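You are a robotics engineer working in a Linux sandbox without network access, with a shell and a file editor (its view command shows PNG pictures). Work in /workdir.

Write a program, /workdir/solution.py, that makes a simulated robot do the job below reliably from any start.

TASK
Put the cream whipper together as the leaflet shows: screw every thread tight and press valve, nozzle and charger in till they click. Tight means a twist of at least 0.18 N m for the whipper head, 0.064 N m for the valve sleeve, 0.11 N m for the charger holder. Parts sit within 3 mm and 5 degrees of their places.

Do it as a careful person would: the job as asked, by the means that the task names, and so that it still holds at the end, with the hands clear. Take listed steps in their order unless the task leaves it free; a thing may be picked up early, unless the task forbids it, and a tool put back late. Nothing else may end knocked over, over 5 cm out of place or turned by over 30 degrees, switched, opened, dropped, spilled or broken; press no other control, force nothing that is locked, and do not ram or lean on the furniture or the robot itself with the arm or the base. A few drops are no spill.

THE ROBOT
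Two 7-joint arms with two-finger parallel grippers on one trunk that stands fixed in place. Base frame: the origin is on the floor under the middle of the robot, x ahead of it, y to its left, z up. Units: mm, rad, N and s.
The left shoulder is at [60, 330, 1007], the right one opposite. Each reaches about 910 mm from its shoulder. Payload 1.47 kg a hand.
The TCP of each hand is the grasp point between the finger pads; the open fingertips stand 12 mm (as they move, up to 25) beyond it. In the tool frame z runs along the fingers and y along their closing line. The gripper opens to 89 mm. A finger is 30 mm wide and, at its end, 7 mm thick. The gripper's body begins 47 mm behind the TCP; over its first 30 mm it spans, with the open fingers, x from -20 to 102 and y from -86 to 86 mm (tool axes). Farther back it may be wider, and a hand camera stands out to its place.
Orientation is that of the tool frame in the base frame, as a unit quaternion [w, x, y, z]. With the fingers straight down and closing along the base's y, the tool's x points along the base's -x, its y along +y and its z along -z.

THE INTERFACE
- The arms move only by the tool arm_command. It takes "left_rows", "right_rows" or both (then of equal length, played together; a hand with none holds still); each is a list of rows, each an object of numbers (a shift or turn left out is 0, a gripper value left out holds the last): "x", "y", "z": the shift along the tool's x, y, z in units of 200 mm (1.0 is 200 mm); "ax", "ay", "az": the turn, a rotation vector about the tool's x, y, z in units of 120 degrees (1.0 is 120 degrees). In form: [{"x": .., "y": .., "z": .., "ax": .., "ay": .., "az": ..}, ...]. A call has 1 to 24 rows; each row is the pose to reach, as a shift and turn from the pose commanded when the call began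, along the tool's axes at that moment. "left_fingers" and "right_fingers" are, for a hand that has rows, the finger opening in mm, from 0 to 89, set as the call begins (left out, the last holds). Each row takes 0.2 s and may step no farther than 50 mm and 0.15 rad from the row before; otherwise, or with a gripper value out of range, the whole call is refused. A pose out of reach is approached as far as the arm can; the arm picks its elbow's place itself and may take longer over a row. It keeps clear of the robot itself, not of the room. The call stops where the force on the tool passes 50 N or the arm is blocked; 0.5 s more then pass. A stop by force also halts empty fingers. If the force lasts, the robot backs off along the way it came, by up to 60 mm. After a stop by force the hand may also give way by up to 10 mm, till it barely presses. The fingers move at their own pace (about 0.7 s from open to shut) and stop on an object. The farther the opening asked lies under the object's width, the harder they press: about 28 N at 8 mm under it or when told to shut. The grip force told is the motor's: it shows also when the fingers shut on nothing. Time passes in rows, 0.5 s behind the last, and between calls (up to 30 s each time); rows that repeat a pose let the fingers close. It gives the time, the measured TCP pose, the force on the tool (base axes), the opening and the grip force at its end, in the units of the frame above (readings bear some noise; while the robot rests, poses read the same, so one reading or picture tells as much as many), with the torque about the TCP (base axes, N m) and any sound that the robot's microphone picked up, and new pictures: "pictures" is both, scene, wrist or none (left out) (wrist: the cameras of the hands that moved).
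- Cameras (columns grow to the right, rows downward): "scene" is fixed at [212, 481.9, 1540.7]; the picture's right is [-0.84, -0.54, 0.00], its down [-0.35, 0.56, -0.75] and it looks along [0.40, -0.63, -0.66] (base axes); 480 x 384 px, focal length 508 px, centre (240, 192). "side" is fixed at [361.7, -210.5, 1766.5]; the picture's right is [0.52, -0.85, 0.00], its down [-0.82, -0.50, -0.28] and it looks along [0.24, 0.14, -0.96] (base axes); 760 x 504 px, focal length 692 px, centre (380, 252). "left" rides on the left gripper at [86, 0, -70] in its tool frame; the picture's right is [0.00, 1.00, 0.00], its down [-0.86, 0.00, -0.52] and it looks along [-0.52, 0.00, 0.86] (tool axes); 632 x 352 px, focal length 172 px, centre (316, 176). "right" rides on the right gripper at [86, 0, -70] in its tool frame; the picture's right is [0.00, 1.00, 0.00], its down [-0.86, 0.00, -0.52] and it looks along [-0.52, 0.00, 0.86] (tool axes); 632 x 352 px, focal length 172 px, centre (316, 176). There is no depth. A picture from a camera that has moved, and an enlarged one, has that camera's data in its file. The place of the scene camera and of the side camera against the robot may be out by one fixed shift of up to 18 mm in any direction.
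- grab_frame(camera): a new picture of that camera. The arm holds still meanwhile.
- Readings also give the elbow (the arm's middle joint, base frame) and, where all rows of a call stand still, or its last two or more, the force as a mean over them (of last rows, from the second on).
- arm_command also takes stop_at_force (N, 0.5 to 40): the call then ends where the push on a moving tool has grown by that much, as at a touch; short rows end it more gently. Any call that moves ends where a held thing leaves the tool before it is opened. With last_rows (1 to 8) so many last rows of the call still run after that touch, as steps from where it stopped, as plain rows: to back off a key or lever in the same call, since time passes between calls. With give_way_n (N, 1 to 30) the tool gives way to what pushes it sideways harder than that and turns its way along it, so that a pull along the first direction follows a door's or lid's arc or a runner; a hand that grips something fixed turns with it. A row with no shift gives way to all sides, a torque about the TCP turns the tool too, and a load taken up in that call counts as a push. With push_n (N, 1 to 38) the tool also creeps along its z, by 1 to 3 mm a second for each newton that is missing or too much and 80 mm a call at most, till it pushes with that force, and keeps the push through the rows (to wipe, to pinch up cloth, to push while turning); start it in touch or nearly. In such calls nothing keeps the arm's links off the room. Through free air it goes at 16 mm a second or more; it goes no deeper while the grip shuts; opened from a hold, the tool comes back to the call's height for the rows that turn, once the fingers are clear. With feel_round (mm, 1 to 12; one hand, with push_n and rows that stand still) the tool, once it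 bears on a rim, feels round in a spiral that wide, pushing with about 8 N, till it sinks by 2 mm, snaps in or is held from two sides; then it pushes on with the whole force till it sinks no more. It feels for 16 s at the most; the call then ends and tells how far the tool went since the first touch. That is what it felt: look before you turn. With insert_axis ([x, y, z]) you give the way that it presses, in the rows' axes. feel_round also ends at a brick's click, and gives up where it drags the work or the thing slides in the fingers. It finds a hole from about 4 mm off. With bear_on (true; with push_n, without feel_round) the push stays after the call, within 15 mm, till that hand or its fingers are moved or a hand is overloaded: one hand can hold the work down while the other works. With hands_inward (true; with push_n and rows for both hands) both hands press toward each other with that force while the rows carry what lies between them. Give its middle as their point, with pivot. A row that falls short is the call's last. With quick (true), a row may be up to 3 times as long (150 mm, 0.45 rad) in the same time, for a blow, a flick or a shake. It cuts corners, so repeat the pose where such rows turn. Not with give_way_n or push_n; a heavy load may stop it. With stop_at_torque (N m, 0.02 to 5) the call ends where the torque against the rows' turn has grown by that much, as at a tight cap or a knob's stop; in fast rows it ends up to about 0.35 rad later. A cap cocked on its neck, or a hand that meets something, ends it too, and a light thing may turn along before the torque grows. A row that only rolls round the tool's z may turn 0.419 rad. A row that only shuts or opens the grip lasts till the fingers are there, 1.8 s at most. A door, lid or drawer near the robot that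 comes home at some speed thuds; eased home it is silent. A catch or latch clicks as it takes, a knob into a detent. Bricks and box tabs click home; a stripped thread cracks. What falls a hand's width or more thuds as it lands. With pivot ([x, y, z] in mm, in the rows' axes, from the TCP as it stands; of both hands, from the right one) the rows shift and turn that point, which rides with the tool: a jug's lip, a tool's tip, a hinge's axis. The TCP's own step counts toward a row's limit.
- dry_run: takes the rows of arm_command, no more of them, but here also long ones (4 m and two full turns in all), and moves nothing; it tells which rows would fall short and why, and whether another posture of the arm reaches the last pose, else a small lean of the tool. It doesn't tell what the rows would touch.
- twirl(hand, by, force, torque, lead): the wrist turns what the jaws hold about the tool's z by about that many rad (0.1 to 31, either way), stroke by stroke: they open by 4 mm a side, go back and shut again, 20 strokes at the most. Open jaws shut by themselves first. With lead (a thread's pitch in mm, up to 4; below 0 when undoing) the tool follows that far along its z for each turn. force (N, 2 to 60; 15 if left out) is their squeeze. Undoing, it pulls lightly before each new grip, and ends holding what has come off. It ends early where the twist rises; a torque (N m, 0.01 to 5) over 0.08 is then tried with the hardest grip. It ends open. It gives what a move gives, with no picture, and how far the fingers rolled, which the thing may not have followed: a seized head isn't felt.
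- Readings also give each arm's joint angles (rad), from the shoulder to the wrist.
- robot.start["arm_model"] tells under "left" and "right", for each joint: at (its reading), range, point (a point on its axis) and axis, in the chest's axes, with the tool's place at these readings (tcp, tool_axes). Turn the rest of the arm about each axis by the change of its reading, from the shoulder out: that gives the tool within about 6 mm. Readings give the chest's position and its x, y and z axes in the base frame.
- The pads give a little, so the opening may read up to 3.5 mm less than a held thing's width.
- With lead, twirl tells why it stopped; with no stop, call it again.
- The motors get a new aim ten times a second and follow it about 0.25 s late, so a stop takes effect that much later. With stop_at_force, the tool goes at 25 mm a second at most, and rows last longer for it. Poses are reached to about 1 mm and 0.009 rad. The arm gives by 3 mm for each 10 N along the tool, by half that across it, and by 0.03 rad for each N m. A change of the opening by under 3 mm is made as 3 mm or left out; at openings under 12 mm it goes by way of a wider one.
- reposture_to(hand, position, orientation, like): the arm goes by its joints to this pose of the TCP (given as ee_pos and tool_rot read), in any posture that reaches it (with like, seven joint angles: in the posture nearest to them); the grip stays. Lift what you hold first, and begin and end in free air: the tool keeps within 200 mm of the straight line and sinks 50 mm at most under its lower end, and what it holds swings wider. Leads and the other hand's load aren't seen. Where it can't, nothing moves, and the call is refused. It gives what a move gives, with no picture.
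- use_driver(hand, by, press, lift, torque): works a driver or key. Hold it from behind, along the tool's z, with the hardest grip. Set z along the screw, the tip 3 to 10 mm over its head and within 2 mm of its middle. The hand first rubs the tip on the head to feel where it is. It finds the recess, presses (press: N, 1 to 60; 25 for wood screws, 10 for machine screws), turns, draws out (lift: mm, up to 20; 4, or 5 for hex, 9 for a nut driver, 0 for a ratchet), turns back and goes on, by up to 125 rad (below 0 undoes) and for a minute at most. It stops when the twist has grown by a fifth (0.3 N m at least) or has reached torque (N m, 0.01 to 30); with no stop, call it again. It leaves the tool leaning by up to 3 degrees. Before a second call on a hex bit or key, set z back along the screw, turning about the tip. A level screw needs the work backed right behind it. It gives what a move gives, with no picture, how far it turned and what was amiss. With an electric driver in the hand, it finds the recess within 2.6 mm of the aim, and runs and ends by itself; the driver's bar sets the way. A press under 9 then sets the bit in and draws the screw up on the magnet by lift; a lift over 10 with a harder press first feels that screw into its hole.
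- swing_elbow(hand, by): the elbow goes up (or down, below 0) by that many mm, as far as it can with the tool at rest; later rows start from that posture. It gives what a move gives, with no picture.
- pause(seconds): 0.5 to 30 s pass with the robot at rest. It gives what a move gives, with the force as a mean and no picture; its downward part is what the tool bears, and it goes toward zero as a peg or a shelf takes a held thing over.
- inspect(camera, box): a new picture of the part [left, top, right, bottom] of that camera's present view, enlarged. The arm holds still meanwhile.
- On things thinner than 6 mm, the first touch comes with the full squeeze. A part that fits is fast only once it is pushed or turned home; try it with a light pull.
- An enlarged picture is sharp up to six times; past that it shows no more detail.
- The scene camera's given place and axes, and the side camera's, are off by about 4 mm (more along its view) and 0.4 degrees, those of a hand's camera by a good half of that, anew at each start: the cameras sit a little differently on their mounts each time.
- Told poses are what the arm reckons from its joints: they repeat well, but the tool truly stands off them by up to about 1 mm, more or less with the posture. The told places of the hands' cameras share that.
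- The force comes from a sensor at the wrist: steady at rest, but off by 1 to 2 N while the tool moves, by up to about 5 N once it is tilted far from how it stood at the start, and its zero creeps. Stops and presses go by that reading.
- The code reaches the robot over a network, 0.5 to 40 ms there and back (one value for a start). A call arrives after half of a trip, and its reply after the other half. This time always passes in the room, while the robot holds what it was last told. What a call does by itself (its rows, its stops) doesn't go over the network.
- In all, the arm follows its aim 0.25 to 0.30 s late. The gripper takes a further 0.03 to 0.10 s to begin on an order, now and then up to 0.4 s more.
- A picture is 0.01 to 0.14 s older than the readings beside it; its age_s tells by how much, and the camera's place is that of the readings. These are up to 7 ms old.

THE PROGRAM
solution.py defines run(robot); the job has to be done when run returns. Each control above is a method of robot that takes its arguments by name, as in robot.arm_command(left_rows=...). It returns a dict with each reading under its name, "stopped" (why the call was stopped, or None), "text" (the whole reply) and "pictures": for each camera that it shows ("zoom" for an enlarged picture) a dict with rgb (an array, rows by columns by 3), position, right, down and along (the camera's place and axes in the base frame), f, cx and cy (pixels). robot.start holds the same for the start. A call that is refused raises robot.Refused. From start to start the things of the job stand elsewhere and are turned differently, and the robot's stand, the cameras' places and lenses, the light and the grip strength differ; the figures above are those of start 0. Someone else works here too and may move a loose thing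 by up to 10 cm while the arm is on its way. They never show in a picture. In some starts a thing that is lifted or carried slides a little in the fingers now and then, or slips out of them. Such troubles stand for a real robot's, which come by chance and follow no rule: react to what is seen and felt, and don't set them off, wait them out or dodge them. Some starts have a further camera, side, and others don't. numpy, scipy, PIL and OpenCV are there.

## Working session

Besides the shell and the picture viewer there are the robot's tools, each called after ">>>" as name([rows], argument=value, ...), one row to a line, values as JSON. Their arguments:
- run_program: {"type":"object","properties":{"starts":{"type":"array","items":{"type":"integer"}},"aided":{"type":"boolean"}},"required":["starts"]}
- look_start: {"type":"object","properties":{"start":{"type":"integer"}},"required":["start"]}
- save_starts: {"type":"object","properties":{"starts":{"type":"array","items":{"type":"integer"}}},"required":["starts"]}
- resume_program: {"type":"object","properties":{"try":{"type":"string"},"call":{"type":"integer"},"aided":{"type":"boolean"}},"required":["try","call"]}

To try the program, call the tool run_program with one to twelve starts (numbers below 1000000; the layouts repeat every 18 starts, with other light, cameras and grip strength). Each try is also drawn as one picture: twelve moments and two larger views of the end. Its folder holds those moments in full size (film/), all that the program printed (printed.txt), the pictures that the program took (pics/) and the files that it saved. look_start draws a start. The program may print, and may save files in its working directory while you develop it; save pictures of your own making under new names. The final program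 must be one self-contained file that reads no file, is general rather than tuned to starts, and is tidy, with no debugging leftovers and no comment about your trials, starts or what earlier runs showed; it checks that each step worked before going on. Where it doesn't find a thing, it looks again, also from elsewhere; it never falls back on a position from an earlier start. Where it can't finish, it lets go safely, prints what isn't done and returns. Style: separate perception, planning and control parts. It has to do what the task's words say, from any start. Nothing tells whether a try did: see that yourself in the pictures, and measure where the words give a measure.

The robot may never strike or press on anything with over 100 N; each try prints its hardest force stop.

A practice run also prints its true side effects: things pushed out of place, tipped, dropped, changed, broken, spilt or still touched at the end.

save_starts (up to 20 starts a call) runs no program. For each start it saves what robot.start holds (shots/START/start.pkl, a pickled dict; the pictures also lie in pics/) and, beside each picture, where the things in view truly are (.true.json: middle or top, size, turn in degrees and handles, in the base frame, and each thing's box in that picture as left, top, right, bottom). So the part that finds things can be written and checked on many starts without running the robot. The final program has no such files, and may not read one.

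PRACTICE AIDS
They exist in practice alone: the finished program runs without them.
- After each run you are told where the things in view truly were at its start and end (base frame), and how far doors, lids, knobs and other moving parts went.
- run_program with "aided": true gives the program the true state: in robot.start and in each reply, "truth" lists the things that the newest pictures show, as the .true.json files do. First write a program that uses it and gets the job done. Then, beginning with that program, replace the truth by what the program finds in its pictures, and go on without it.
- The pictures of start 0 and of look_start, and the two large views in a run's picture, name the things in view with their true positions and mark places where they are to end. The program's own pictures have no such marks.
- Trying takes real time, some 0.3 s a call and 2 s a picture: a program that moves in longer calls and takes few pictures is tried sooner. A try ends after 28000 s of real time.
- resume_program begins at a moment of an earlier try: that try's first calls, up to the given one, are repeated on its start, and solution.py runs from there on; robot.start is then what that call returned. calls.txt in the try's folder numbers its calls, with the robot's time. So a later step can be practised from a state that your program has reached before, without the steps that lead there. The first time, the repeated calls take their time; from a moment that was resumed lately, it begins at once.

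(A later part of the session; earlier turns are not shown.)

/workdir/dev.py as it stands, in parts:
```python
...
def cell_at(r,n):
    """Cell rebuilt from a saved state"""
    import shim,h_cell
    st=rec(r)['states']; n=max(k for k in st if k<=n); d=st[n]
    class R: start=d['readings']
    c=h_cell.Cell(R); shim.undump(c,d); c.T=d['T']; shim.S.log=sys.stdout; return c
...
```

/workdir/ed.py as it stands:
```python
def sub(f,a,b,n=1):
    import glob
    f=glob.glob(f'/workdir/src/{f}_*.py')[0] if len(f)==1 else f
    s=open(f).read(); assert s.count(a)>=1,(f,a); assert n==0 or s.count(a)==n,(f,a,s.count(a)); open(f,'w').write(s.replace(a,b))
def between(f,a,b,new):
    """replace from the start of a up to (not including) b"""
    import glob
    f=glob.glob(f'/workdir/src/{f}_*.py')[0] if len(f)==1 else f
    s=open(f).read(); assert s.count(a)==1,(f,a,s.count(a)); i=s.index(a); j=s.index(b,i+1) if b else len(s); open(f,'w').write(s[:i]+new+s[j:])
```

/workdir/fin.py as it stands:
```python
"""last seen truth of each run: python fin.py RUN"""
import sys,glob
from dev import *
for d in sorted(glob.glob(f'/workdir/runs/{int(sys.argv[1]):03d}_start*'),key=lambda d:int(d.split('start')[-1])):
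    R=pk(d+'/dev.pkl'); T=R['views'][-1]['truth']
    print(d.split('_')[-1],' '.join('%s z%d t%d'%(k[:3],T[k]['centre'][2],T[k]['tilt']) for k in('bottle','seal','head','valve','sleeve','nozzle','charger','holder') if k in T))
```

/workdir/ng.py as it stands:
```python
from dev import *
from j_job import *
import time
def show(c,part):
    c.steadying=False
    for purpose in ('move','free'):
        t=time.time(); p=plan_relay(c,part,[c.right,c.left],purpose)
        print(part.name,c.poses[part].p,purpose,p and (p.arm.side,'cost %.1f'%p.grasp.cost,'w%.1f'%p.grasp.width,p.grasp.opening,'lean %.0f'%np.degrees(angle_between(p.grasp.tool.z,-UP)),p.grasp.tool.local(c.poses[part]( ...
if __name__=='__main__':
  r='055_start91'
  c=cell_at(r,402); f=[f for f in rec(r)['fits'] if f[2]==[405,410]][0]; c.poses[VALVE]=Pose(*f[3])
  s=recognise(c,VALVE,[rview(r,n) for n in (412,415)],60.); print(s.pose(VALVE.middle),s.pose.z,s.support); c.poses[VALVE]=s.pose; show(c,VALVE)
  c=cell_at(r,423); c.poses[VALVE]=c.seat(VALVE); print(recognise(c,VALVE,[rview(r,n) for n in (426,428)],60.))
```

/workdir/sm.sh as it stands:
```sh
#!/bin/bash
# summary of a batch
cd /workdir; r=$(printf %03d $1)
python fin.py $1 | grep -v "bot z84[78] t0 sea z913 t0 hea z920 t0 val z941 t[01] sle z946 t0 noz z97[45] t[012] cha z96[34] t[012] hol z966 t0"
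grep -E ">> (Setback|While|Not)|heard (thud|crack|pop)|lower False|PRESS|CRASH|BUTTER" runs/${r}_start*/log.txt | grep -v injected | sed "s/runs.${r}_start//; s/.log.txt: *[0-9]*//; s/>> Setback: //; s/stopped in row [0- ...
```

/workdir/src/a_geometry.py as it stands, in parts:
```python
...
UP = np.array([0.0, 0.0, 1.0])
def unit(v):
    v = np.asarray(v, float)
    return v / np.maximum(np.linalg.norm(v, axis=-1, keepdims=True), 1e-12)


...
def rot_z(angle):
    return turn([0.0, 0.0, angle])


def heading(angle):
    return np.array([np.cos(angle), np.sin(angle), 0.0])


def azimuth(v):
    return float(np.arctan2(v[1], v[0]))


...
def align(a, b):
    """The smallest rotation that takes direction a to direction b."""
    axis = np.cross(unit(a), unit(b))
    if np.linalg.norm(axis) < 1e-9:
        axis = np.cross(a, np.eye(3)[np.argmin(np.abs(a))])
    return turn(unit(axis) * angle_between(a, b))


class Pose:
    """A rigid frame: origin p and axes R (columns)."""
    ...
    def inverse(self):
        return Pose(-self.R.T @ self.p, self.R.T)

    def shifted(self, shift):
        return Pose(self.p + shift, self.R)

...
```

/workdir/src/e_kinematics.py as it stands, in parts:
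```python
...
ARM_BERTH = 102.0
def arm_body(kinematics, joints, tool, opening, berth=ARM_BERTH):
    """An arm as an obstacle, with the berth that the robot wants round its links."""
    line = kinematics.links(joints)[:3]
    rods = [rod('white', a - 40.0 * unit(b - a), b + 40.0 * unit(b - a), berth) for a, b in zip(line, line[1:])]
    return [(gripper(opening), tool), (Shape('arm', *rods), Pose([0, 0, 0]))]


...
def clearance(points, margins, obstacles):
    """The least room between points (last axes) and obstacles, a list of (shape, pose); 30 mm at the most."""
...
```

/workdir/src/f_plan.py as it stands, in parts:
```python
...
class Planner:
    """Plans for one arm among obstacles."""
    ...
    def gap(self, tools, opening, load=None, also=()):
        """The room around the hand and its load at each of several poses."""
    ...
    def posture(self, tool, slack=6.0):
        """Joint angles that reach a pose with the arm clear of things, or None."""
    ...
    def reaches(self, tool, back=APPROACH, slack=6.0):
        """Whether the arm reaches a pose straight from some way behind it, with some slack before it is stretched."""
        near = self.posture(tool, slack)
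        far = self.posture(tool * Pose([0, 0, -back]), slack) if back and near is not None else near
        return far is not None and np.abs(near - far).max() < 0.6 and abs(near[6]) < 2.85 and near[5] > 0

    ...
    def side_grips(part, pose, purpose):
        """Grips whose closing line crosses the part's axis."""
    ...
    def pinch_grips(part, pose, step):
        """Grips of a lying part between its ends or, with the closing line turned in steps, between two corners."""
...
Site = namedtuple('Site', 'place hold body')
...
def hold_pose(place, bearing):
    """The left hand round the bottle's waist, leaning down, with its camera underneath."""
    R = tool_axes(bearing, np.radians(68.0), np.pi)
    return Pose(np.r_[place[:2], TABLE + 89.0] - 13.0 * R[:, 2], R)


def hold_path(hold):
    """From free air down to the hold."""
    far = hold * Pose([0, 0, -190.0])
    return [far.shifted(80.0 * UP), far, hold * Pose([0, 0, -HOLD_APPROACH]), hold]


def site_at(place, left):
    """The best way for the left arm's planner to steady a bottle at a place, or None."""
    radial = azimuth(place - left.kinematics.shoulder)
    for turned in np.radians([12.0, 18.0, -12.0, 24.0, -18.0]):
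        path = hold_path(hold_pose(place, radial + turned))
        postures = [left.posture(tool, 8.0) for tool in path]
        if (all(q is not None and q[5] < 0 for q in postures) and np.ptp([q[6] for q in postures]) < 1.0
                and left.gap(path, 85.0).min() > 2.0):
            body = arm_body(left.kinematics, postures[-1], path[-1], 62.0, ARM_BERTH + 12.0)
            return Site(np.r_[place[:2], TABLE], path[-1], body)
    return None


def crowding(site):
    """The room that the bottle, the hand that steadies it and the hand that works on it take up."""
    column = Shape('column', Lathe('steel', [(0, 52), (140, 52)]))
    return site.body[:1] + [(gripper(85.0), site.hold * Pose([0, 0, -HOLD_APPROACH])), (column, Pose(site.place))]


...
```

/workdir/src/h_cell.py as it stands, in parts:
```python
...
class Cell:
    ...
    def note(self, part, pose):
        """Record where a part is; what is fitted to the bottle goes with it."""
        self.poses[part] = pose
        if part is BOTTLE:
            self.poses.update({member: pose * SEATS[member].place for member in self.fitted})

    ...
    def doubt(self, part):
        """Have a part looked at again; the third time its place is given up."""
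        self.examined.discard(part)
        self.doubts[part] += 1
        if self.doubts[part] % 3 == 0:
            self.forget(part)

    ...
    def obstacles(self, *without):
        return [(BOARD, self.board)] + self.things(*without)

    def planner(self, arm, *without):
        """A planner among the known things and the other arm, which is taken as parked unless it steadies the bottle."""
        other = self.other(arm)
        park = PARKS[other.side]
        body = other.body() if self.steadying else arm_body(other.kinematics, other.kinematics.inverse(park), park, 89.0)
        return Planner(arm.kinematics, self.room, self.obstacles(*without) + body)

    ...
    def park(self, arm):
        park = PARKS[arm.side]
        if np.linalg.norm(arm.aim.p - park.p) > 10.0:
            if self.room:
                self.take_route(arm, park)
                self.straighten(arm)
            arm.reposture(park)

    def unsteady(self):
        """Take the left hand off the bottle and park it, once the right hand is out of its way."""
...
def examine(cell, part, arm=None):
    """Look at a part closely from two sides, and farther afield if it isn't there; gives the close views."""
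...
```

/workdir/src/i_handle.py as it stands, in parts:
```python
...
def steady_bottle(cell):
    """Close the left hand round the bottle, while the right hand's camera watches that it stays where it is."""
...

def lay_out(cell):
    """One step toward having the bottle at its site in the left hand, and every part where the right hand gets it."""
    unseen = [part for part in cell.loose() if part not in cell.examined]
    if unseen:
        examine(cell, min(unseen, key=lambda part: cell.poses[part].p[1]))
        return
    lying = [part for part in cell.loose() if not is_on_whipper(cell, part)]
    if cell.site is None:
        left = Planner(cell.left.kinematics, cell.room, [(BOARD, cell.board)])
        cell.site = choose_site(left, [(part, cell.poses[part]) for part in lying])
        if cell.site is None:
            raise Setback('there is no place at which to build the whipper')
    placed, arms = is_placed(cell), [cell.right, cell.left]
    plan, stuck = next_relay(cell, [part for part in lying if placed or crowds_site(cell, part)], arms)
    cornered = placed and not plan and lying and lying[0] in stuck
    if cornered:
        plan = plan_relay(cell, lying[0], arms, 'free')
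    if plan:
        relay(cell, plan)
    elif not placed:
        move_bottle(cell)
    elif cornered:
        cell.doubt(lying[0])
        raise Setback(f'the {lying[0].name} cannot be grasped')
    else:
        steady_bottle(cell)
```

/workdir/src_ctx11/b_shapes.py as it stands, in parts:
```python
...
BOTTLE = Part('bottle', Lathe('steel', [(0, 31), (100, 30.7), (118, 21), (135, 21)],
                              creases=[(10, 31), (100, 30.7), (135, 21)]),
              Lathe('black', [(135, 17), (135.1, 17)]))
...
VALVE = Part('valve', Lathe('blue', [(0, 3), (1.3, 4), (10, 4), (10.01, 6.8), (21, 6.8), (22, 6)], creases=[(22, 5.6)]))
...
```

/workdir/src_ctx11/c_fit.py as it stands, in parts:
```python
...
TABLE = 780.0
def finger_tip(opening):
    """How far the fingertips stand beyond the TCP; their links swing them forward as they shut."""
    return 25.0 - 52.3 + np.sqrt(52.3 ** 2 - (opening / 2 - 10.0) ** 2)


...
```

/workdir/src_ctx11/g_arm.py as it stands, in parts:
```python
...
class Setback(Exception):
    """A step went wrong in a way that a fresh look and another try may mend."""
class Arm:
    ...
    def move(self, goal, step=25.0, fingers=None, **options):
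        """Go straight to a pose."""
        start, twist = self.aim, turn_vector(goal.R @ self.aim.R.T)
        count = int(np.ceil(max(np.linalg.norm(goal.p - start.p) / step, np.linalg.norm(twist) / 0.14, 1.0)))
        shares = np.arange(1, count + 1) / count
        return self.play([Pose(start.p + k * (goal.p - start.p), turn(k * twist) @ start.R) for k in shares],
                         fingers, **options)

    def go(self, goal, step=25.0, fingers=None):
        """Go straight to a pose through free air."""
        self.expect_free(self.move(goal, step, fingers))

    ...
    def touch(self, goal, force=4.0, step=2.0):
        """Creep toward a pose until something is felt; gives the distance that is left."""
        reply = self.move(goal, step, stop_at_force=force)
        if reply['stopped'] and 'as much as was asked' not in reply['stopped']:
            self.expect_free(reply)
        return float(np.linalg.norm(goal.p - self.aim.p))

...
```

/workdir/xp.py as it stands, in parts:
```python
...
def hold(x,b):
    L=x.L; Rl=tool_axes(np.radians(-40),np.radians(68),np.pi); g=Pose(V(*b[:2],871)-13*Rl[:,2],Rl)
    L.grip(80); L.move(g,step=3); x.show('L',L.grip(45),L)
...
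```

```bash
cd /workdir && cp solution_v2.py solution.py; ./sm.sh 60
```

```text
start128 bot z847 t0 sea z913 t0 hea z920 t0 val z787 t90 sle z791 t90 noz z798 t99 cha z799 t90 hol z793 t90
start129 bot z847 t0 sea z795 t0 hea z800 t0 val z7 t90 sle z791 t90 noz z788 t90 cha z789 t90 hol z794 t90

125: #356 PRESS square #501 slip r. #509 the hand fell short of its goal. #586 slip r.
126: #227 slip r. #247 slip r. #482 PRESS square
127: #129 the sleeve has moved. #296 the head does not show well in the hand.
128: #109 slip r. #257 PRESS swivel -0.95 #286 slip r. #300 the valve cannot be grasped. #307 the valve cannot be grasped. #312 the valve cannot be grasped. #324 the valve cannot be grasped.
129: #51 heard thud, thud #98 the valve is not where it was. #166 not found: valve. #230 not found: valve. #294 not found: valve. #358 not found: valve.
130: #256 PRESS swivel 0.69
131: #72 slip r. #86 the bottle has slipped out of the fingers.
134: #109 the fingers met something on their way to the valve. #369 PRESS square #381 PRESS square #550 slip r.
135: #276 the fingers met something on their way to the head. #287 the fingers met something on their way to the head. #297 the fingers met something on their way to the head.
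136: #135 the nozzle has moved. #178 slip l. #238 slip r.
```

```bash
cd /workdir && L(){ awk -v a=$2 -v b=$3 '{n=substr($2,2)+0} n>=a && n<=b' runs/060_start$1/log.txt | grep -v " -$" | cut -c1-150; }; L 128 276 330; awk '$1>=283 && $1<=290' runs/060_start128/trace.txt | cut -c1-200; echo; L 129 0 99; awk '$1>=40 && $1<=54' runs/060_start129/trace.txt | cut -c1-200; L 127 290 298; L 135 268 312
```

```text
  460 #279   confirm valve at [516.5  68.9 796.8] tilt90 az-45 ERR[ 0.5 -1.1 -0.2] t90
  466 #283   holds w13.2 f21.5
  475 #285   STOP stopped in row 10 (right hand): the held thing left the tool ['take_route', 'travel', 'put_on']
  477 #286 >> Setback: stopped in row 10 (right hand): the held thing left the tool.
  480 #289   route 3 4s [ 505.1 -465.2  846.6] [ 642.3 -230.9  862. ]
  491 #292   see valve at [ 569.5 -356.1  786.8] tilt90 az-156 ERR[-0.5 -1.1 -0.2] t90 s1.03 [289, 292]
  509 #300 >> Setback: the valve cannot be grasped.
  527 #307   see valve at [ 570.3 -356.3  786.8] tilt90 az-155 ERR[ 0.3 -1.3 -0.2] t90 s0.97 [303, 307]
  527 #307 >> Setback: the valve cannot be grasped.
  545 #312   see valve at [ 570.2 -356.3  786.8] tilt90 az-156 ERR[ 0.2 -1.3 -0.2] t90 s0.90 [309, 312]
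  545 #312 >> Setback: the valve cannot be grasped.
  558 #317   whipper s0.65 head at [ 532.1 -366.2  920. ] tilt0 az-97 ERR[ 0.1 -1.2  0. ] t0 dyaw-1
  558 #317   see valve at [ 570.7 -358.3  781.5] tilt90 az-156 ERR[ 0.7 -3.3 -5.5] t90 s0.79 [314, 317]
  563 #320   route 3 4s [ 546.3 -477.6  847.6] [ 562.8 -237.1  847.5]
  576 #324   see valve at [ 570.4 -356.   786.8] tilt90 az-155 ERR[ 0.4 -1.  -0.2] t90 s0.92 [320, 324]
  576 #324 >> Setback: the valve cannot be grasped.
  576 #324 END real 769s cpu 118s
283 465.9 r arm_c go<pick<fit_next p[527.8  57.1 840.7] b-45 l0 dq0.01 F[ 0.  -0.1 -0.2] Tz0.000 w13.2/21.5   
284 473.0 r arm_c take_route<travel<put_on p[ 624.5 -327.9  881.6] b-8 l26 dq0.07 F[ 0.   0.  -0.7] Tz0.020 w13.2/21.1   
285 475.4 r arm_c take_route<travel<put_on p[ 611.2 -374.4  897.6] b51 l56 dq0.23 F[ 0.  -0.4 -2.1] Tz0.040 w2.4/0.1  the held thing left the tool  
286 476.8 r pause has_hold<take_route<travel p[ 611.2 -374.6  897.4] b50 l56 dq0.22 F[ 0.  -0.4 -1.9] Tz0.020 w2.4/0.0   
287 478.1 r pause has_hold<recover<run p[ 611.1 -374.6  897.4] b50 l56 dq0.22 F[-0.2 -0.4 -1.9] Tz0.000 w2.4/0.0   
288 479.9 r arm_c take_route<travel<examine p[ 504.8 -465.3  846.6] b48 l37 dq0.17 F[-0.1 -0.2 -1.2] Tz0.040 w2.4/0.0   
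290 489.3 r arm_c take_route<travel<examine p[ 642.5 -232.9  875.5] b-55 l17 dq0.03 F[-0.2  0.   0. ] Tz0.010 w2.4/0.1   

    0 #0 SURVEY
   12 #27   survey bottle at [ 710.5 -234.   847.5] tilt0 az-0 ERR[-0.5  1.   0.5] t0
   12 #27   survey head at [ 664.5 -137.6  798.3] tilt5 az88 ERR[ 0.5  0.4 -1.7] t0 dyaw-1
   12 #27   survey seal at [661.1 -57.1 794.5] tilt3 az-1 ERR[-0.9  0.9 -0.5] t0
   12 #27   survey holder at [ 555.2 -112.7  791. ] tilt90 az143 ERR[-0.8  0.3 -3. ] t90
   12 #27   survey charger at [669.5 180.1 790. ] tilt89 az139 ERR[-1.5  1.1  1. ] t90
   12 #27   survey sleeve at [616.4 162.5 790.4] tilt87 az-108 ERR[-1.6  2.5 -0.6] t90
   12 #27   survey nozzle at [529.7  67.5 788.5] tilt86 az83 ERR[-1.3  1.5  0.5] t90
   12 #27   survey valve at [510.  137.6 786.7] tilt96 az-144 ERR[-1.   1.6 -0.3] t90
   12 #27   room 496.0 231.5 [889.2 121.6 780. ] [ 808.6 -214.4  780. ] [645.8  29.2 780. ]
   36 #31   see head at [ 664.2 -137.   800. ] tilt0 az89 ERR[ 0.2  1.  -0. ] t0 dyaw-0 s0.99 [29, 31]
   44 #35   see holder at [ 555.7 -112.1  793.4] tilt90 az143 ERR[-0.3  0.9 -0.6] t90 s1.02 [33, 35]
   48 #39   see seal at [661.8 -57.6 795. ] tilt0 az1 ERR[-0.2  0.4  0. ] t0 s1.01 [37, 39]
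   53 #44   see nozzle at [530.4  67.5 788.9] tilt90 az83 ERR[-0.6  1.5  0.9] t90 s1.01 [42, 44]
   56 #48   see valve at [510.7 137.1 786.8] tilt90 az-141 ERR[-0.3  1.1 -0.2] t90 s1.04 [46, 48]
   61 #51   heard thud, thud in ['take_route', 'travel', 'examine']
   61 #52   see charger at [670.5 179.4 789. ] tilt90 az138 ERR[-0.5  0.4 -0. ] t90 s1.03 [50, 52]
   66 #56   see sleeve NONE [54, 56]
   71 #60   see sleeve at [514.1 151.8 791.9] tilt99 az136 ERR[-0.9  1.8  0.9] t90 s1.10 [58, 60]
   75 #64   see sleeve at [514.2 151.5 790.9] tilt90 az134 ERR[-0.8  1.5 -0.1] t90 s1.24 [62, 64]
   81 #68   see bottle at [ 711.3 -233.7  847.5] tilt0 az-0 ERR[0.3 1.3 0.5] t0 s1.10 [66, 68]
   81 #68 PICK right bottle cost0.0 open55 lean0
   85 #71   confirm bottle at [ 711.  -234.   847.5] tilt0 az-0 ERR[-0.   1.   0.5] t0
   92 #75   holds w42.9 f28.6
   92 #75 PUT [ 626.  -290.   847.5]
  116 #93   see valve NONE [90, 93]
  123 #98   see valve NONE [96, 98]
  123 #98 >> Setback: the valve is not where it was.
  123 #98 SURVEY
40 50.1 r arm_c take_route<travel<examine p[530.2 -67.7 867.2] b40 l17 dq0.32 F[ 0.6 -0.1 -0.1] Tz0.010 w88.9/0.0   
41 51.2 r repos reposture<straighten<travel p[529.9 -66.6 866.7] b40 l17 dq0.02 F[ 0.1 -0.2  0.1] Tz0.000 w88.9/0.0   
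43 52.8 r arm_c take_route<travel<examine p[398.3  89.4 867.7] b40 l17 dq0.08 F[ 0.3 -0.2  0.4] Tz0.010 w88.9/0.0   
45 54.4 r arm_c take_route<travel<examine p[377.  146.5 865.5] b46 l17 dq0.13 F[ 0.4 -0.2  0.7] Tz0.010 w88.9/0.0   
47 56.1 r arm_c take_route<travel<examine p[524.    4.  865.3] b46 l17 dq0.14 F[0.3 0.3 0.1] Tz-0.010 w88.9/0.0   
49 58.3 r arm_c take_route<travel<examine p[668.   46.7 868.1] b40 l17 dq0.08 F[-0.3  0.3  0.3] Tz-0.020 w88.9/0.1   
51 60.8 r arm_c take_route<travel<examine p[538.4 202.3 868.6] b40 l17 dq0.00 F[-0.1  0.5  0. ] Tz-0.030 w88.9/0.1  thud, thud 
53 63.7 r arm_c take_route<travel<examine p[483.7 182.4 868.6] b41 l17 dq0.01 F[ 0.4 -0.1 -0.3] Tz0.010 w88.9/0.0   
  482 #292   holds w57.0 f26.3
  491 #295   whipper s0.80 bottle at [ 627.  -290.8  847.5] tilt0 az-0 ERR[ 0.   0.2 -0.5] t0
  491 #296   inhand s0.26 head at [ 675.  -253.1  941.1] tilt3 az-95 ERR[ 1.  -6.1  4.1] t6 dyaw-27 moved [ 4.6  0.4 12.9] 2.8deg 296
  491 #296 >> Setback: the head does not show well in the hand.
  491 #296 PUT [ 696.  -196.5  794. ]
  459 #271   see head at [ 664.  -240.5  801.2] tilt4 az-92 ERR[-1.  -0.5  1.2] t0 dyaw-2 s0.96 [269, 271]
  459 #271 PICK right head cost0.1 open69 lean4
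  467 #274   confirm head at [ 664.1 -239.3  800. ] tilt0 az-90 ERR[-0.9  0.7 -0. ] t0 dyaw-0
  471 #276 >> Setback: the fingers met something on their way to the head.
  486 #283   see head at [ 663.5 -239.2  798.2] tilt4 az-91 ERR[-1.5  0.8 -1.8] t0 dyaw-1 s0.96 [280, 283]
  486 #283 PICK right head cost0.2 open69 lean4
  490 #285   confirm head at [ 663.9 -239.5  800. ] tilt0 az-90 ERR[-1.1  0.5 -0. ] t0 dyaw0
  494 #287 >> Setback: the fingers met something on their way to the head.
  504 #293   see head at [ 664.1 -238.7  797.9] tilt4 az-91 ERR[-0.9  1.3 -2.1] t0 dyaw-1 s0.90 [291, 293]
  504 #293 PICK right head cost0.4 open69 lean4
  509 #295   confirm head at [ 663.9 -239.6  800. ] tilt0 az-89 ERR[-1.1  0.4 -0. ] t0 dyaw1
  513 #297 >> Setback: the fingers met something on their way to the head.
  527 #304   see head at [ 665.  -241.2  801.2] tilt4 az-91 ERR[-0.  -1.2  1.2] t0 dyaw-1 s1.01 [301, 304]
  527 #304 PICK right head cost0.4 open69 lean4
  532 #306   confirm head at [ 664.4 -239.5  800. ] tilt0 az-89 ERR[-0.6  0.5 -0. ] t0 dyaw1
  540 #310   holds w56.4 f25.2
  545 #312   whipper s0.75 bottle at [ 582.3 -320.7  847.5] tilt0 az0 ERR[ 0.3 -0.7 -0.5] t0
```

```bash
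cd /workdir && awk '$1==275||$1==276||$1==287||$1==297||$1==308' runs/060_start135/trace.txt | cut -c1-170; cat > t_104.py <<'E'
from ng import *
from collections import Counter
c=cell_at('060_start128',307); c.steadying=False
pose=c.poses[VALVE]; print({p.name:q.p for p,q in c.poses.items()})
for arm in (c.right,c.left):
  pl=c.planner(arm,VALVE)
  for nm,grips in (('side',pl.side_grips(VALVE,pose,'free')),('pinch',pl.pinch_grips(VALVE,pose,15.))):
    cnt=Counter()
    for frame,width,offsets,depths,cost in grips:
        r=pl.reaches(frame*Pose([-offsets[0],0,-18.]))
        best=max(pl.gap([frame*Pose([-o,0,d-finger_tip(width)])],width+5)[0] for o in offsets for d in depths)
        cnt[bool(r),bool(best>1)]+=1
        if best>1 and arm is c.right and cnt[bool(r),True]<5: print(nm,r,'gap %.1f'%best,frame.z,frame.R[:,0],arm.kinematics.inverse(frame*Pose([0,0,-18.]),0.,-0.5))
    print(arm.side,nm,cnt)
print(c.right.kinematics.limits.T)
E
python t_104.py
```

```text
275 468.7 r arm_c go<pick<fit_next p[ 657.9 -238.4  848.3] b12 l4 dq0.10 F[-0.1 -0.3  0.1] Tz-0.010 w69.2/0.1   
276 471.4 r arm_c touch<pick<fit_next p[ 656.7 -239.   825.4] b12 l4 dq0.10 F[-0.5  0.1  1.7] Tz0.000 w69.6/0.1  the force on the tool changed by as much as was asked  
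287 493.9 r arm_c touch<pick<fit_next p[ 657.1 -239.4  825.5] b23 l4 dq0.17 F[ 0.3 -0.1  2. ] Tz-0.020 w69.2/0.4  the force on the tool changed by as much as was asked  
297 513.0 r arm_c touch<pick<fit_next p[ 656.7 -240.1  822.4] b35 l4 dq0.11 F[-0.6  0.   2. ] Tz0.000 w69.6/1.0  the force on the tool changed by as much as was asked  
308 537.4 r arm_c touch<pick<fit_next p[ 655.5 -239.7  811.1] b60 l4 dq0.06 F[ 0.1 -0.2  0.5] Tz0.000 w69.2/0.0   
{'holder': array([651.8,  68.5, 793.4]), 'sleeve': array([ 663.1, -101.7,  791. ]), 'bottle': array([ 523.1, -365.1,  780. ]), 'nozzle': array([486.1,  54.2, 801.4]), 'charger': array([482.1,  10.5, 799. ]), 'seal': array([ 523.1, -365.1,  908. ]), 'head': array([ 523.1, -365.1,  900. ]), 'valve': array([ 580.3, -351.7,  786.8])}
right side Counter({(True, False): 106, (False, False): 96})
right pinch Counter({(True, False): 165, (False, False): 31})
left side Counter({(False, False): 202})
left pinch Counter({(False, False): 195, (True, False): 1})
[[-3.1 -2.  -3.1 -0.1 -3.1 -1.7 -3.1]
 [ 3.1  2.1  3.1  3.2  3.1  3.1  3.1]]
```

```bash
cd /workdir && cat > e.py <<'E'
from ed import *
between('f','def site_at(place, left):','def crowding(site):','''def site_for(place, hold, left):
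    """The site at which the left arm's planner steadies a bottle by some hold, or None if it cannot get there."""
    path = hold_path(hold)
    postures = [left.posture(tool, 8.0) for tool in path]
    if (all(q is not None and q[5] < 0 for q in postures) and np.ptp([q[6] for q in postures]) < 1.0
            and left.gap(path, 85.0).min() > 2.0):
        return Site(np.r_[place[:2], TABLE], hold, arm_body(left.kinematics, postures[-1], hold, 62.0, ARM_BERTH + 12.0))
    return None


def site_at(place, left):
    """The best way to steady a bottle at a place, or None."""
    bearings = azimuth(place - left.kinematics.shoulder) + np.radians([12.0, 18.0, -12.0, 24.0, -18.0])
    return next(filter(None, (site_for(place, hold_pose(place, bearing), left) for bearing in bearings)), None)


def site_away_from(point, site, left):
    """A site near by, farther from a point, to which the left hand can carry the whipper low over the table; or None."""
    away = unit((site.place - point) * [1, 1, 0])
    for shift in (60.0 * rot_z(angle) @ away for angle in np.radians([0, 20, -20, 40, -40, 60, -60, 80, -80, 95, -95])):
        path = np.array([BOTTLE.skin + site.place + share * shift + 5.0 * UP for share in (0.15, 0.3, 0.6, 1.0)])
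        if 68.0 < (site.place + shift)[0] - left.room.front < 165.0 and clearance(path, 0.0, left.obstacles).min() > -1.0:
            moved = site_for(site.place + shift, site.hold.shifted(shift), left)
            if moved:
                return moved
    return None


''')
sub('i','''def lay_out(cell):''','''def shift_whipper(cell, part):
    """Carry the whipper a little way off with the left hand, from a part that lies too close to it to be grasped."""
    steady_bottle(cell)
    if not cell.steadying:
        return
    left, planner = cell.left, Planner(cell.left.kinematics, cell.room, cell.obstacles(*cell.fitted))
    try:
        cell.park(cell.right)
        site = site_away_from(cell.poses[part](part.middle), cell.site, planner)
        if site is None:
            cell.doubt(part)
            raise Setback(f'the whipper cannot be moved away from the {part.name}')
        shift = site.place - cell.site.place
        left.go(left.aim.shifted(7.0 * UP), 2.0)
        left.move(site.hold.shifted(7.0 * UP), 4.0)
        left.touch(Pose(np.r_[left.aim.p[:2], site.hold.p[2] - 1.0], site.hold.R), 4.0, 1.5)
        cell.site = site
        cell.note(BOTTLE, cell.poses[BOTTLE].shifted(shift))
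    finally:
        cell.unsteady()
    cell.examined.discard(part)
    examine(cell, BOTTLE)


def lay_out(cell):''')
sub('i','''    elif cornered:
        cell.doubt''','''    elif cornered and clearance(cell.poses[lying[0]](lying[0].skin), 0.0, [(BOTTLE, cell.poses[BOTTLE])]) < 28.0:
        shift_whipper(cell, lying[0])
    elif cornered:
        cell.doubt''')
E
python e.py; cat > t_104.py <<'E'
from ng import *
c=cell_at('060_start128',307); c.steadying=False
left=Planner(c.left.kinematics,c.room,c.obstacles(*c.fitted))
print(c.site.place,c.room.front)
s=site_away_from(c.poses[VALVE](VALVE.middle),c.site,left); print(s and s.place)
for a in range(0,360,30):
    l=Planner(c.left.kinematics,c.room,c.obstacles(*c.fitted,VALVE)+[(VALVE,Pose(c.site.place+39*heading(np.radians(a))+6.8*UP-11*heading(np.radians(a+90)),align(UP,heading(np.radians(a+90)))))])
    t=site_away_from(c.site.place+39*heading(np.radians(a)),c.site,l); print(a,t and t.place-c.site.place)
c.note(BOTTLE,c.poses[BOTTLE].shifted(s.place-c.site.place)); c.site=s; show(c,VALVE)
E
python t_104.py
```

```text
[ 526.  -364.8  780. ] 395.5
[ 467.1 -376.1  780. ]
0 [-60.   0.   0.]
30 [-52. -30.   0.]
60 [-56.4 -20.5   0. ]
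90 [-52. -30.   0.]
120 [-54.4 -25.4   0. ]
150 [25.4 54.4  0. ]
180 [30. 52.  0.]
210 [20.5 56.4  0. ]
240 [30. 52.  0.]
270 [ 0. 60.  0.]
300 [-30.  52.   0.]
330 [-52.  30.   0.]
valve [ 580.3 -351.7  786.8] move ('right', 'cost 0.3', 'w13.6', 26.6, 'lean 0', array([-1. ,  0. , 19.6]), array([ 567.7, -342.2,  786.8])) 0s
valve [ 580.3 -351.7  786.8] free ('right', 'cost 0.3', 'w13.6', 26.6, 'lean 0', array([-1. ,  0. , 19.6]), array([ 567.7, -342.2,  786.8])) 1s
```

```bash
cd /workdir; ls; ls src; wc -l src/*; cat shim.py
```

```text
__pycache__
base0.py
build.py
c0.py
c1.py
c2.py
c3.py
c4.py
c5.py
c6.py
c7.py
cal.pkl
collect1.py
dev.py
dry.py
e.py
e1.py
e2.py
e3.py
e4.py
e5.py
e6.py
ed.py
fin.py
final.py
fl.py
g.py
gs.py
hd.py
hd2.py
ih.py
ih2.py
ih3.py
ih4.py
ihs.py
k0.py
k1.py
k2.py
k3.py
lg.py
lw.py
mounts.pkl
mt.py
ng.py
p0.py
p1.py
pics
q1.py
q2.py
rc.py
ref.pkl
resume_solution.py
runs
s1.py
s2.py
s3.py
s4.py
shim.py
shim_solution.py
shots
sl.py
sm.sh
solution.py
solution_v1.py
solution_v2.py
src
src_ctx10
src_ctx11
src_ctx8
start0
sv.py
t0.py
t1.py
t10.py
t11.py
t5.py
t6.py
t7.py
t8.py
t9.py
t_104.py
t_seal.py
t_seal2.py
t_site.py
tb.py
tr.sh
unused.py
v.py
view
xp.py
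xs.py
yw.py
__pycache__
a_geometry.py
b_shapes.py
c_fit.py
d_find.py
e_kinematics.py
f_plan.py
g_arm.py
h_cell.py
i_handle.py
j_job.py
      0 src/__pycache__
    100 src/a_geometry.py
    233 src/b_shapes.py
    193 src/c_fit.py
    262 src/d_find.py
    160 src/e_kinematics.py
    389 src/f_plan.py
    168 src/g_arm.py
    352 src/h_cell.py
    266 src/i_handle.py
    346 src/j_job.py
   2469 total
"""Dev wrapper: logs, truth comparison, state saving, resume."""
import sys,time,pickle,os,traceback,copy
sys.path[:0]=['/workdir','/workdir/src']
import j_job as J,h_cell as H,i_handle as I,g_arm as G,d_find as D,f_plan as F
from j_job import *
np.set_printoptions(precision=1,suppress=True,linewidth=200)
NAMES={p.name:p for p in PARTS}
class S: k=0; n=0; t=0; T={}; views=[]; cell=None; log=None; trace=None; states={}; fits=[]
def log(*a): print('%5.0f #%d'%(S.t,S.n),*a,file=S.log,flush=True)
def patch(n,f):
    for m in (D,F,G,H,I,J):
        if hasattr(m,n): setattr(m,n,f)
_call=G.Arm.call
def call(a,name,**k):
    who=[]; f=sys._getframe(1)
    while f and len(who)<3:
        if f.f_code.co_name not in('follow','play','move','<listcomp>','call','picture','w','<lambda>'): who.append(f.f_code.co_name)
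        f=f.f_back
    try: r=_call(a,name,**k)
    except Setback as e: print('REFUSED',name,e,file=S.trace,flush=True); raise
    S.k+=name=='inspect'; S.n+=1; S.t=r.get('t',S.t)
    for t in r.get('truth') or []: S.T[t['name'].split()[-1]]=dict(t,n=S.n)
    a.readings.pop('truth',None)
    if name!='inspect':
        q=a.kinematics.inverse(a.pose,0.,0.); dq=np.abs(a.joints-q).max() if q is not None else 9
        print('%d %.1f %s %s %s p%s b%.0f l%.0f dq%.2f F%s Tz%.3f w%.1f/%.1f %s %s %s'%(S.n,S.t,a.side[0],name[:5],'<'.join(who),a.pose.p,np.degrees(azimuth(a.pose.R[:,1]))+90,np.degrees(angle_between(a.pose.z,-UP)),dq,a.reading('force'),a.reading('ft_torque')[2],a.opening,a.reading('grip_force'),(r['stopped'] or '').split('):')[-1].split(';')[0][:60],r.get('heard') or '',[v for k,v in r.items() if 'first touch' in k] or ''),file=S.trace,flush=True)
    if r.get('heard'): log('  heard',r['heard'],'in',who)
    if r.get('stopped') and not any(w in r['stopped'] for w in('as much as was asked','torque grew','it sank')): log('  STOP',r['stopped'].split(';')[0][:110],who)
    return r
G.Arm.call=call
_view=G.Arm.view
def view(a,p):
    v=_view(a,p); v.n=S.n
    S.views.append(dict(n=S.n,k=S.k-1,side=a.side,tcp=a.pose.p,opening=a.opening,mount=(a.mount.p,a.mount.R),wood=a.wood,truth=dict(S.T),
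        meta={k:x for k,x in p.items() if k!='rgb'},rgb=cv2.imencode('.png',p['rgb'])[1] if p['rgb'].shape[1]>700 else None,who=sys._getframe(2).f_code.co_name,
        poses={k.name:(q.p,q.R) for k,q in S.cell.poses.items()},load=a.load and (a.load.part.name,a.load.held.p,a.load.held.R)))
    return v
G.Arm.view=view
def centre(part,pose): return pose(part.middle+([0,9,6] if part is HEAD else 0))
def err(part,pose):
    t=S.T.get(part.name); c=centre(part,pose); tilt=np.degrees(angle_between(pose.z,UP))
    s='%s at %s tilt%.0f az%.0f'%(part.name,c,tilt,np.degrees(azimuth(pose.z if tilt>45 else pose.R[:,0])))
    if t and S.n-t['n']<25:
        s+=' ERR%s t%s'%(c-t['centre'],t['tilt'])
        if part is HEAD: s+=' dyaw%.0f'%np.degrees(wrap(azimuth(pose.R[:,0])-np.radians(t['yaw'])))
    return s
def wrapf(n,after=None,before=None):
    f=getattr(J,n)
    def w(*a,**k):
        if before: before(*a)
        r=f(*a,**k)
        if after: after(r,*a)
        return r
    patch(n,w)
def rec(r,cell,part,views,reach):
    log('  see',*([err(part,r.pose),'s%.2f'%r.support] if r else [part.name,'NONE']),[v.n for v in views])
    S.fits.append(('see',part.name,[v.n for v in views],r and (r.pose.p,r.pose.R)))
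wrapf('recognise',rec)
wrapf('survey',lambda r,c:[log('  survey',err(p,q)) for p,q in c.poses.items()]+[log('  room',c.room.front,c.room.left,c.room.scale.p,c.room.leaflet.p,c.board.p)],lambda c:log('SURVEY'))
wrapf('confirm',lambda r,c,a,p,v:log('  confirm',err(p,c.poses[p])))
def sw(r,c,*a):
    q=c.poses[BOTTLE]; log('  whipper s%.2f'%r,err(HEAD,c.poses[HEAD]) if HEAD in c.fitted else err(BOTTLE,q))
wrapf('sight_whipper',sw)
def fh(r,part,held,view):
    log('  inhand s%.2f'%r.support,err(part,view.tool*r.pose),'moved',r.pose(part.middle)-held(part.middle),'%.1fdeg'%np.degrees(angle_between(r.pose.z,held.z)),view.n)
wrapf('find_in_hand',fh)
wrapf('pick',lambda r,c,a,p,g,v:log('  holds w%.1f f%.1f'%(a.opening,a.reading('grip_force'))),lambda c,a,p,g,v:log('PICK',a.side,p.name,'cost%.1f open%.0f lean%.0f'%(g.cost,g.opening,np.degrees(angle_between(g.tool.z,-UP)))))
wrapf('put_down',None,lambda c,a,rest:log('PUT',rest(a.load.part.middle)))
wrapf('steady_bottle',lambda r,c:log('  steady w%.1f f%.1f'%(c.left.opening,c.left.reading('grip_force')),c.site.place),lambda c:log('STEADY'))
wrapf('lower',lambda r,c,tool:log('  lower',r,'off',c.right.pose.p-tool.p))
wrapf('press',None,lambda c,p:log('PRESS',p.name)); wrapf('screw',None,lambda c,p:(log('SCREW',p.name),TW.clear()))
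_tw=G.Arm.twist; TW=[]
def tw(a): TW.append(_tw(a)); return TW[-1]
G.Arm.twist=tw
def st(r,a,thread,zero):
    log('  stroke',r,' '.join('%.0f'%(1000*(x-zero)) for x in TW[1:])); del TW[1:]
wrapf('tighten',st); wrapf('swivel',None,lambda c,a:log('PRESS swivel %.2f'%a)); wrapf('square',None,lambda c,p:log('PRESS square'))
_route=Planner.route
def route(*a):
    t=time.time(); r=_route(*a); t=time.time()-t
    if r is None or t>4: log('  route',r and len(r),'%.0fs'%t,a[1].p,a[3].p)
    return r
Planner.route=route
P=lambda q:q and (q.p,q.R)
def dump(c):
    arm=lambda a:dict(mount=P(a.mount),wood=a.wood,aim=P(a.aim),cal=a in c.calibrated,load=a.load and(a.load.part.name,P(a.load.held),a.load.width))
    N=lambda x:[p.name for p in x]
    return dict(arms=[arm(c.left),arm(c.right)],room=c.room and (c.room.front,c.room.left,P(c.room.scale),P(c.room.leaflet)),board=P(c.board),site=c.site and (c.site.place,P(c.site.hold)),
      poses={p.name:P(q) for p,q in c.poses.items()},fitted=N(c.fitted),steadying=c.steadying,examined=N(c.examined),fast=N(c.fast),readings={k:v for k,v in c.right.readings.items() if k not in('pictures','text')},T=dict(S.T))
def undump(c,d):
    for a,e in zip((c.left,c.right),d['arms']):
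        a.mount,a.wood,a.aim=Pose(*e['mount']),e['wood'],Pose(*e['aim'])
        if e['cal']: c.calibrated.add(a)
        if e['load']: a.load=Load(NAMES[e['load'][0]],Pose(*e['load'][1]),e['load'][2])
    if d['room']: c.room=Room(d['room'][0],d['room'][1],Pose(*d['room'][2]),Pose(*d['room'][3])); c.board=Pose(*d['board'])
    if d['site']: h=Pose(*d['site'][1]); c.site=Site(d['site'][0],h,arm_body(c.left.kinematics,c.left.kinematics.inverse(h),h,62.))
    c.poses={NAMES[k]:Pose(*q) for k,q in d['poses'].items()}; c.fitted=[NAMES[k] for k in d['fitted']]; c.steadying=d['steadying']
    c.examined={NAMES[k] for k in d['examined']}; c.fast={NAMES[k] for k in d['fast']}
def adv(c): S.states[S.n]=dump(c); log('-')
wrapf('advance',None,adv)
SB=[]
def pr(s):
    log('>>',s); SB.append(s)
    if len(SB)>=4 and len(set(SB[-4:]))==1: raise KeyboardInterrupt
J.print=pr
def run(robot,resume=None,steps=None):
    S.log,S.trace=open('log.txt','w'),open('trace.txt','w'); C=H.Cell; t0=time.time()
    def mk(robot):
        if resume:
            d=pickle.load(open(f'/workdir/runs/{resume[0]}/dev.pkl','rb'))['states'][resume[1]]
            class R: start=dict(d['readings'],**{k:v for k,v in robot.start.items() if k!='pictures'}); __getattr__=lambda s,k:getattr(robot,k)
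            c=C(R()); undump(c,d); S.n=resume[1]
        else: c=C(robot)
        S.cell=c; return c
    J.Cell=mk
    if steps:
        f=J.advance; k=[0]
        def w(c):
            k[0]+=1
            if k[0]>steps: S.states[S.n]=dump(c); log('-'); raise KeyboardInterrupt
            f(c)
        J.advance=w
    try: J.run(robot)
    except KeyboardInterrupt: pass
    except Exception: log('CRASH',traceback.format_exc()); print(traceback.format_exc()[-600:])
    log('END real %.0fs cpu %.0fs'%(time.time()-t0,time.process_time()))
    pickle.dump(dict(states=S.states,views=S.views,fits=S.fits),open('dev.pkl','wb'))
def fault(name,lean,height,times=1,skip=0):
    """dev: instead of fitting a part, tip it over above a free place and let it fall"""
    f=J.put_on; left=[times]
    def w(c):
        a=c.right; part=a.load.part
        if part.name!=name or not left[0]: return f(c)
        left[0]-=1
        for rest in resting_places(part,np.array([c.room.front+150,-380.,780]),c.room,c.board,c.obstacles()+crowding(c.site))[::7]:
            for b in (0.,.5,-.5,1.):
                R=tool_axes(b,np.radians(lean)); t=Pose(rest.p+height*UP-R@a.load.held(part.middle),R); pl=c.planner(a)
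                if pl.reaches(t,0.) and pl.gap([t],89.,a.load)[0]>3 and pl.route(a.aim,a.joints,t,a.opening,a.load):
                    log('FAULT',t.p); c.travel(a,t); a.grip(85.); a.call('pause',seconds=2.); raise Setback('injected drop')
        log('no fault pose'); return f(c)
    J.put_on=w
def capsize(names):
    """dev: before the bottle is steadied/moved, turn parts over gently by 'righting' them the wrong way"""
    f=J.lay_out; todo=list(names)
    def w(c):
        if not todo or c.site is None: return f(c)
        part=NAMES[todo[0]]
        if part not in c.examined: examine(c,part); return
        if part is not BOTTLE and (np.linalg.norm(c.poses[BOTTLE].p-c.site.place)>12): return f(c)
        todo.pop(0); a=c.right; views=examine(c,part,a); true=c.poses[part]
        flip=Pose(2*part.middle,rot_y(np.pi)); virt=true*flip
        for g in c.planner(a,part).grasps(part,virt,'move'):
            if c.planner(a,part).is_open(g,part,true,1.): break
        else: log('no capsize grasp'); return
        log('CAPSIZE',part.name); pick(c,a,part,g,views); L=a.load
        for rest in resting_places(part,true.p,c.room,c.board,c.obstacles()+([] if part is BOTTLE else crowding(c.site)))[::3]:
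          if c.room.inset(rest.p)<90: continue
          for yaw in (0,1.5,-1.5,3.1):
            tool=rest*Pose([0,0,0],rot_z(yaw))*flip*L.held.inverse(); lean=turn_vector(align(tool.z,-UP))
            tool=tool.turned(turn(max(np.linalg.norm(lean)-(1.2 if part is SEAL else .7),0)*unit(lean)),rest(part.middle))
            tool=tool.shifted((rest.p[2]+(14 if part is SEAL else 4)-(tool*L.held)(part.skin)[:,2].min())*UP); pl=c.planner(a)
            if pl.reaches(tool) and pl.gap([tool],L.width+14,L)[0]>1.5 and pl.gap([tool.shifted(20*UP)],L.width,L)[0]>9:
                c.travel(a,tool.shifted(20*UP)); a.go(tool,5.); let_go(c,a,L.width+14); c.note(part,rest); c.examined.discard(part); return
        log('no capsize place'); raise Setback('x')
    J.lay_out=w
def pinches(names):
    """dev: move parts by diagonal pinches"""
    f=J.lay_out; todo=list(names)
    def w(c):
        if c.site is None: return f(c)
        if not todo: raise KeyboardInterrupt
        name,lo,hi=todo.pop(0); part=NAMES[name]; a=best_eye(c,part); views=examine(c,part,a); pose=c.poses[part]
        for g in c.planner(a,part).grasps(part,pose,'free'):
            sk=np.degrees(np.arccos(abs(g.tool.R[:,1]@pose.z)))
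            if lo<sk<hi and angle_between(g.tool.z,-UP)>0.15:
                rest=staging_place(c,a,load_of(part,pose,g),pose(part.middle)+[0,40,0])
                if rest: break
        else: log('no pinch',name); return
        log('PINCH',name,'skew%.0f w%.1f'%(sk,g.width)); pick(c,a,part,g,views); put_down(c,a,rest); examine(c,part,a)
    J.lay_out=w
def butter(p=0.5,most=5,who=('put_on',)):
    """dev: let go of the load at a random row of a carry"""
    f=G.Arm.play; rng=np.random.default_rng(); left=[most]
    def w(a,poses,*r,**k):
        fr=sys._getframe(1)
        if a.load and a.load.part is not BOTTLE and fr.f_code.co_name=='take_route' and fr.f_back.f_back.f_code.co_name in who and left[0] and len(poses)>6 and rng.random()<p:
            left[0]-=1; n=int(rng.integers(3,len(poses)))
            if n>4: f(a,poses[:n-3])
            a.follow(poses[max(n-3,0) if n>4 else 0:n],a.opening+(22 if a.load.part is SEAL else 9)); log('BUTTER',a.load.part.name,a.pose.p); a.call('pause',seconds=1.)
            raise Setback('injected: the held thing left the tool %d'%left[0])
        return f(a,poses,*r,**k)
    G.Arm.play=w
def breakaway():
    """dev: after each thread is tightened and let go, undo it in small steps and log the twist; then tighten again"""
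    f=J.screw
    def w(c,part):
        f(c,part); a=c.right; th=THREADS[part]; pose=c.poses[part]
        examine(c,part,a); pose=c.poses[part]
        b=straddling(c,azimuth(c.seat(part).R[:,0])-0.3,0.05,0.) if part is HOLDER else straddling(c,azimuth(pose.R[:,1]),0.3,0.)
        hover(c,part,b); zero=a.twist()
        with holding(c,part,52. if part is HOLDER else th.tips+0.75*th.pitch,b,50.):
            tw=[]
            for k in range(10): a.follow([rolled(a.aim,-th.step)]); tw.append(a.twist()-zero)
            log('UNDO',part.name,' '.join('%.0f'%(1000*x) for x in tw))
            a.follow([rolled(a.aim,th.step*k) for k in range(1,5)]); ok=tighten(a,th,zero)
    J.screw=wwc: src/__pycache__: Is a directory
```

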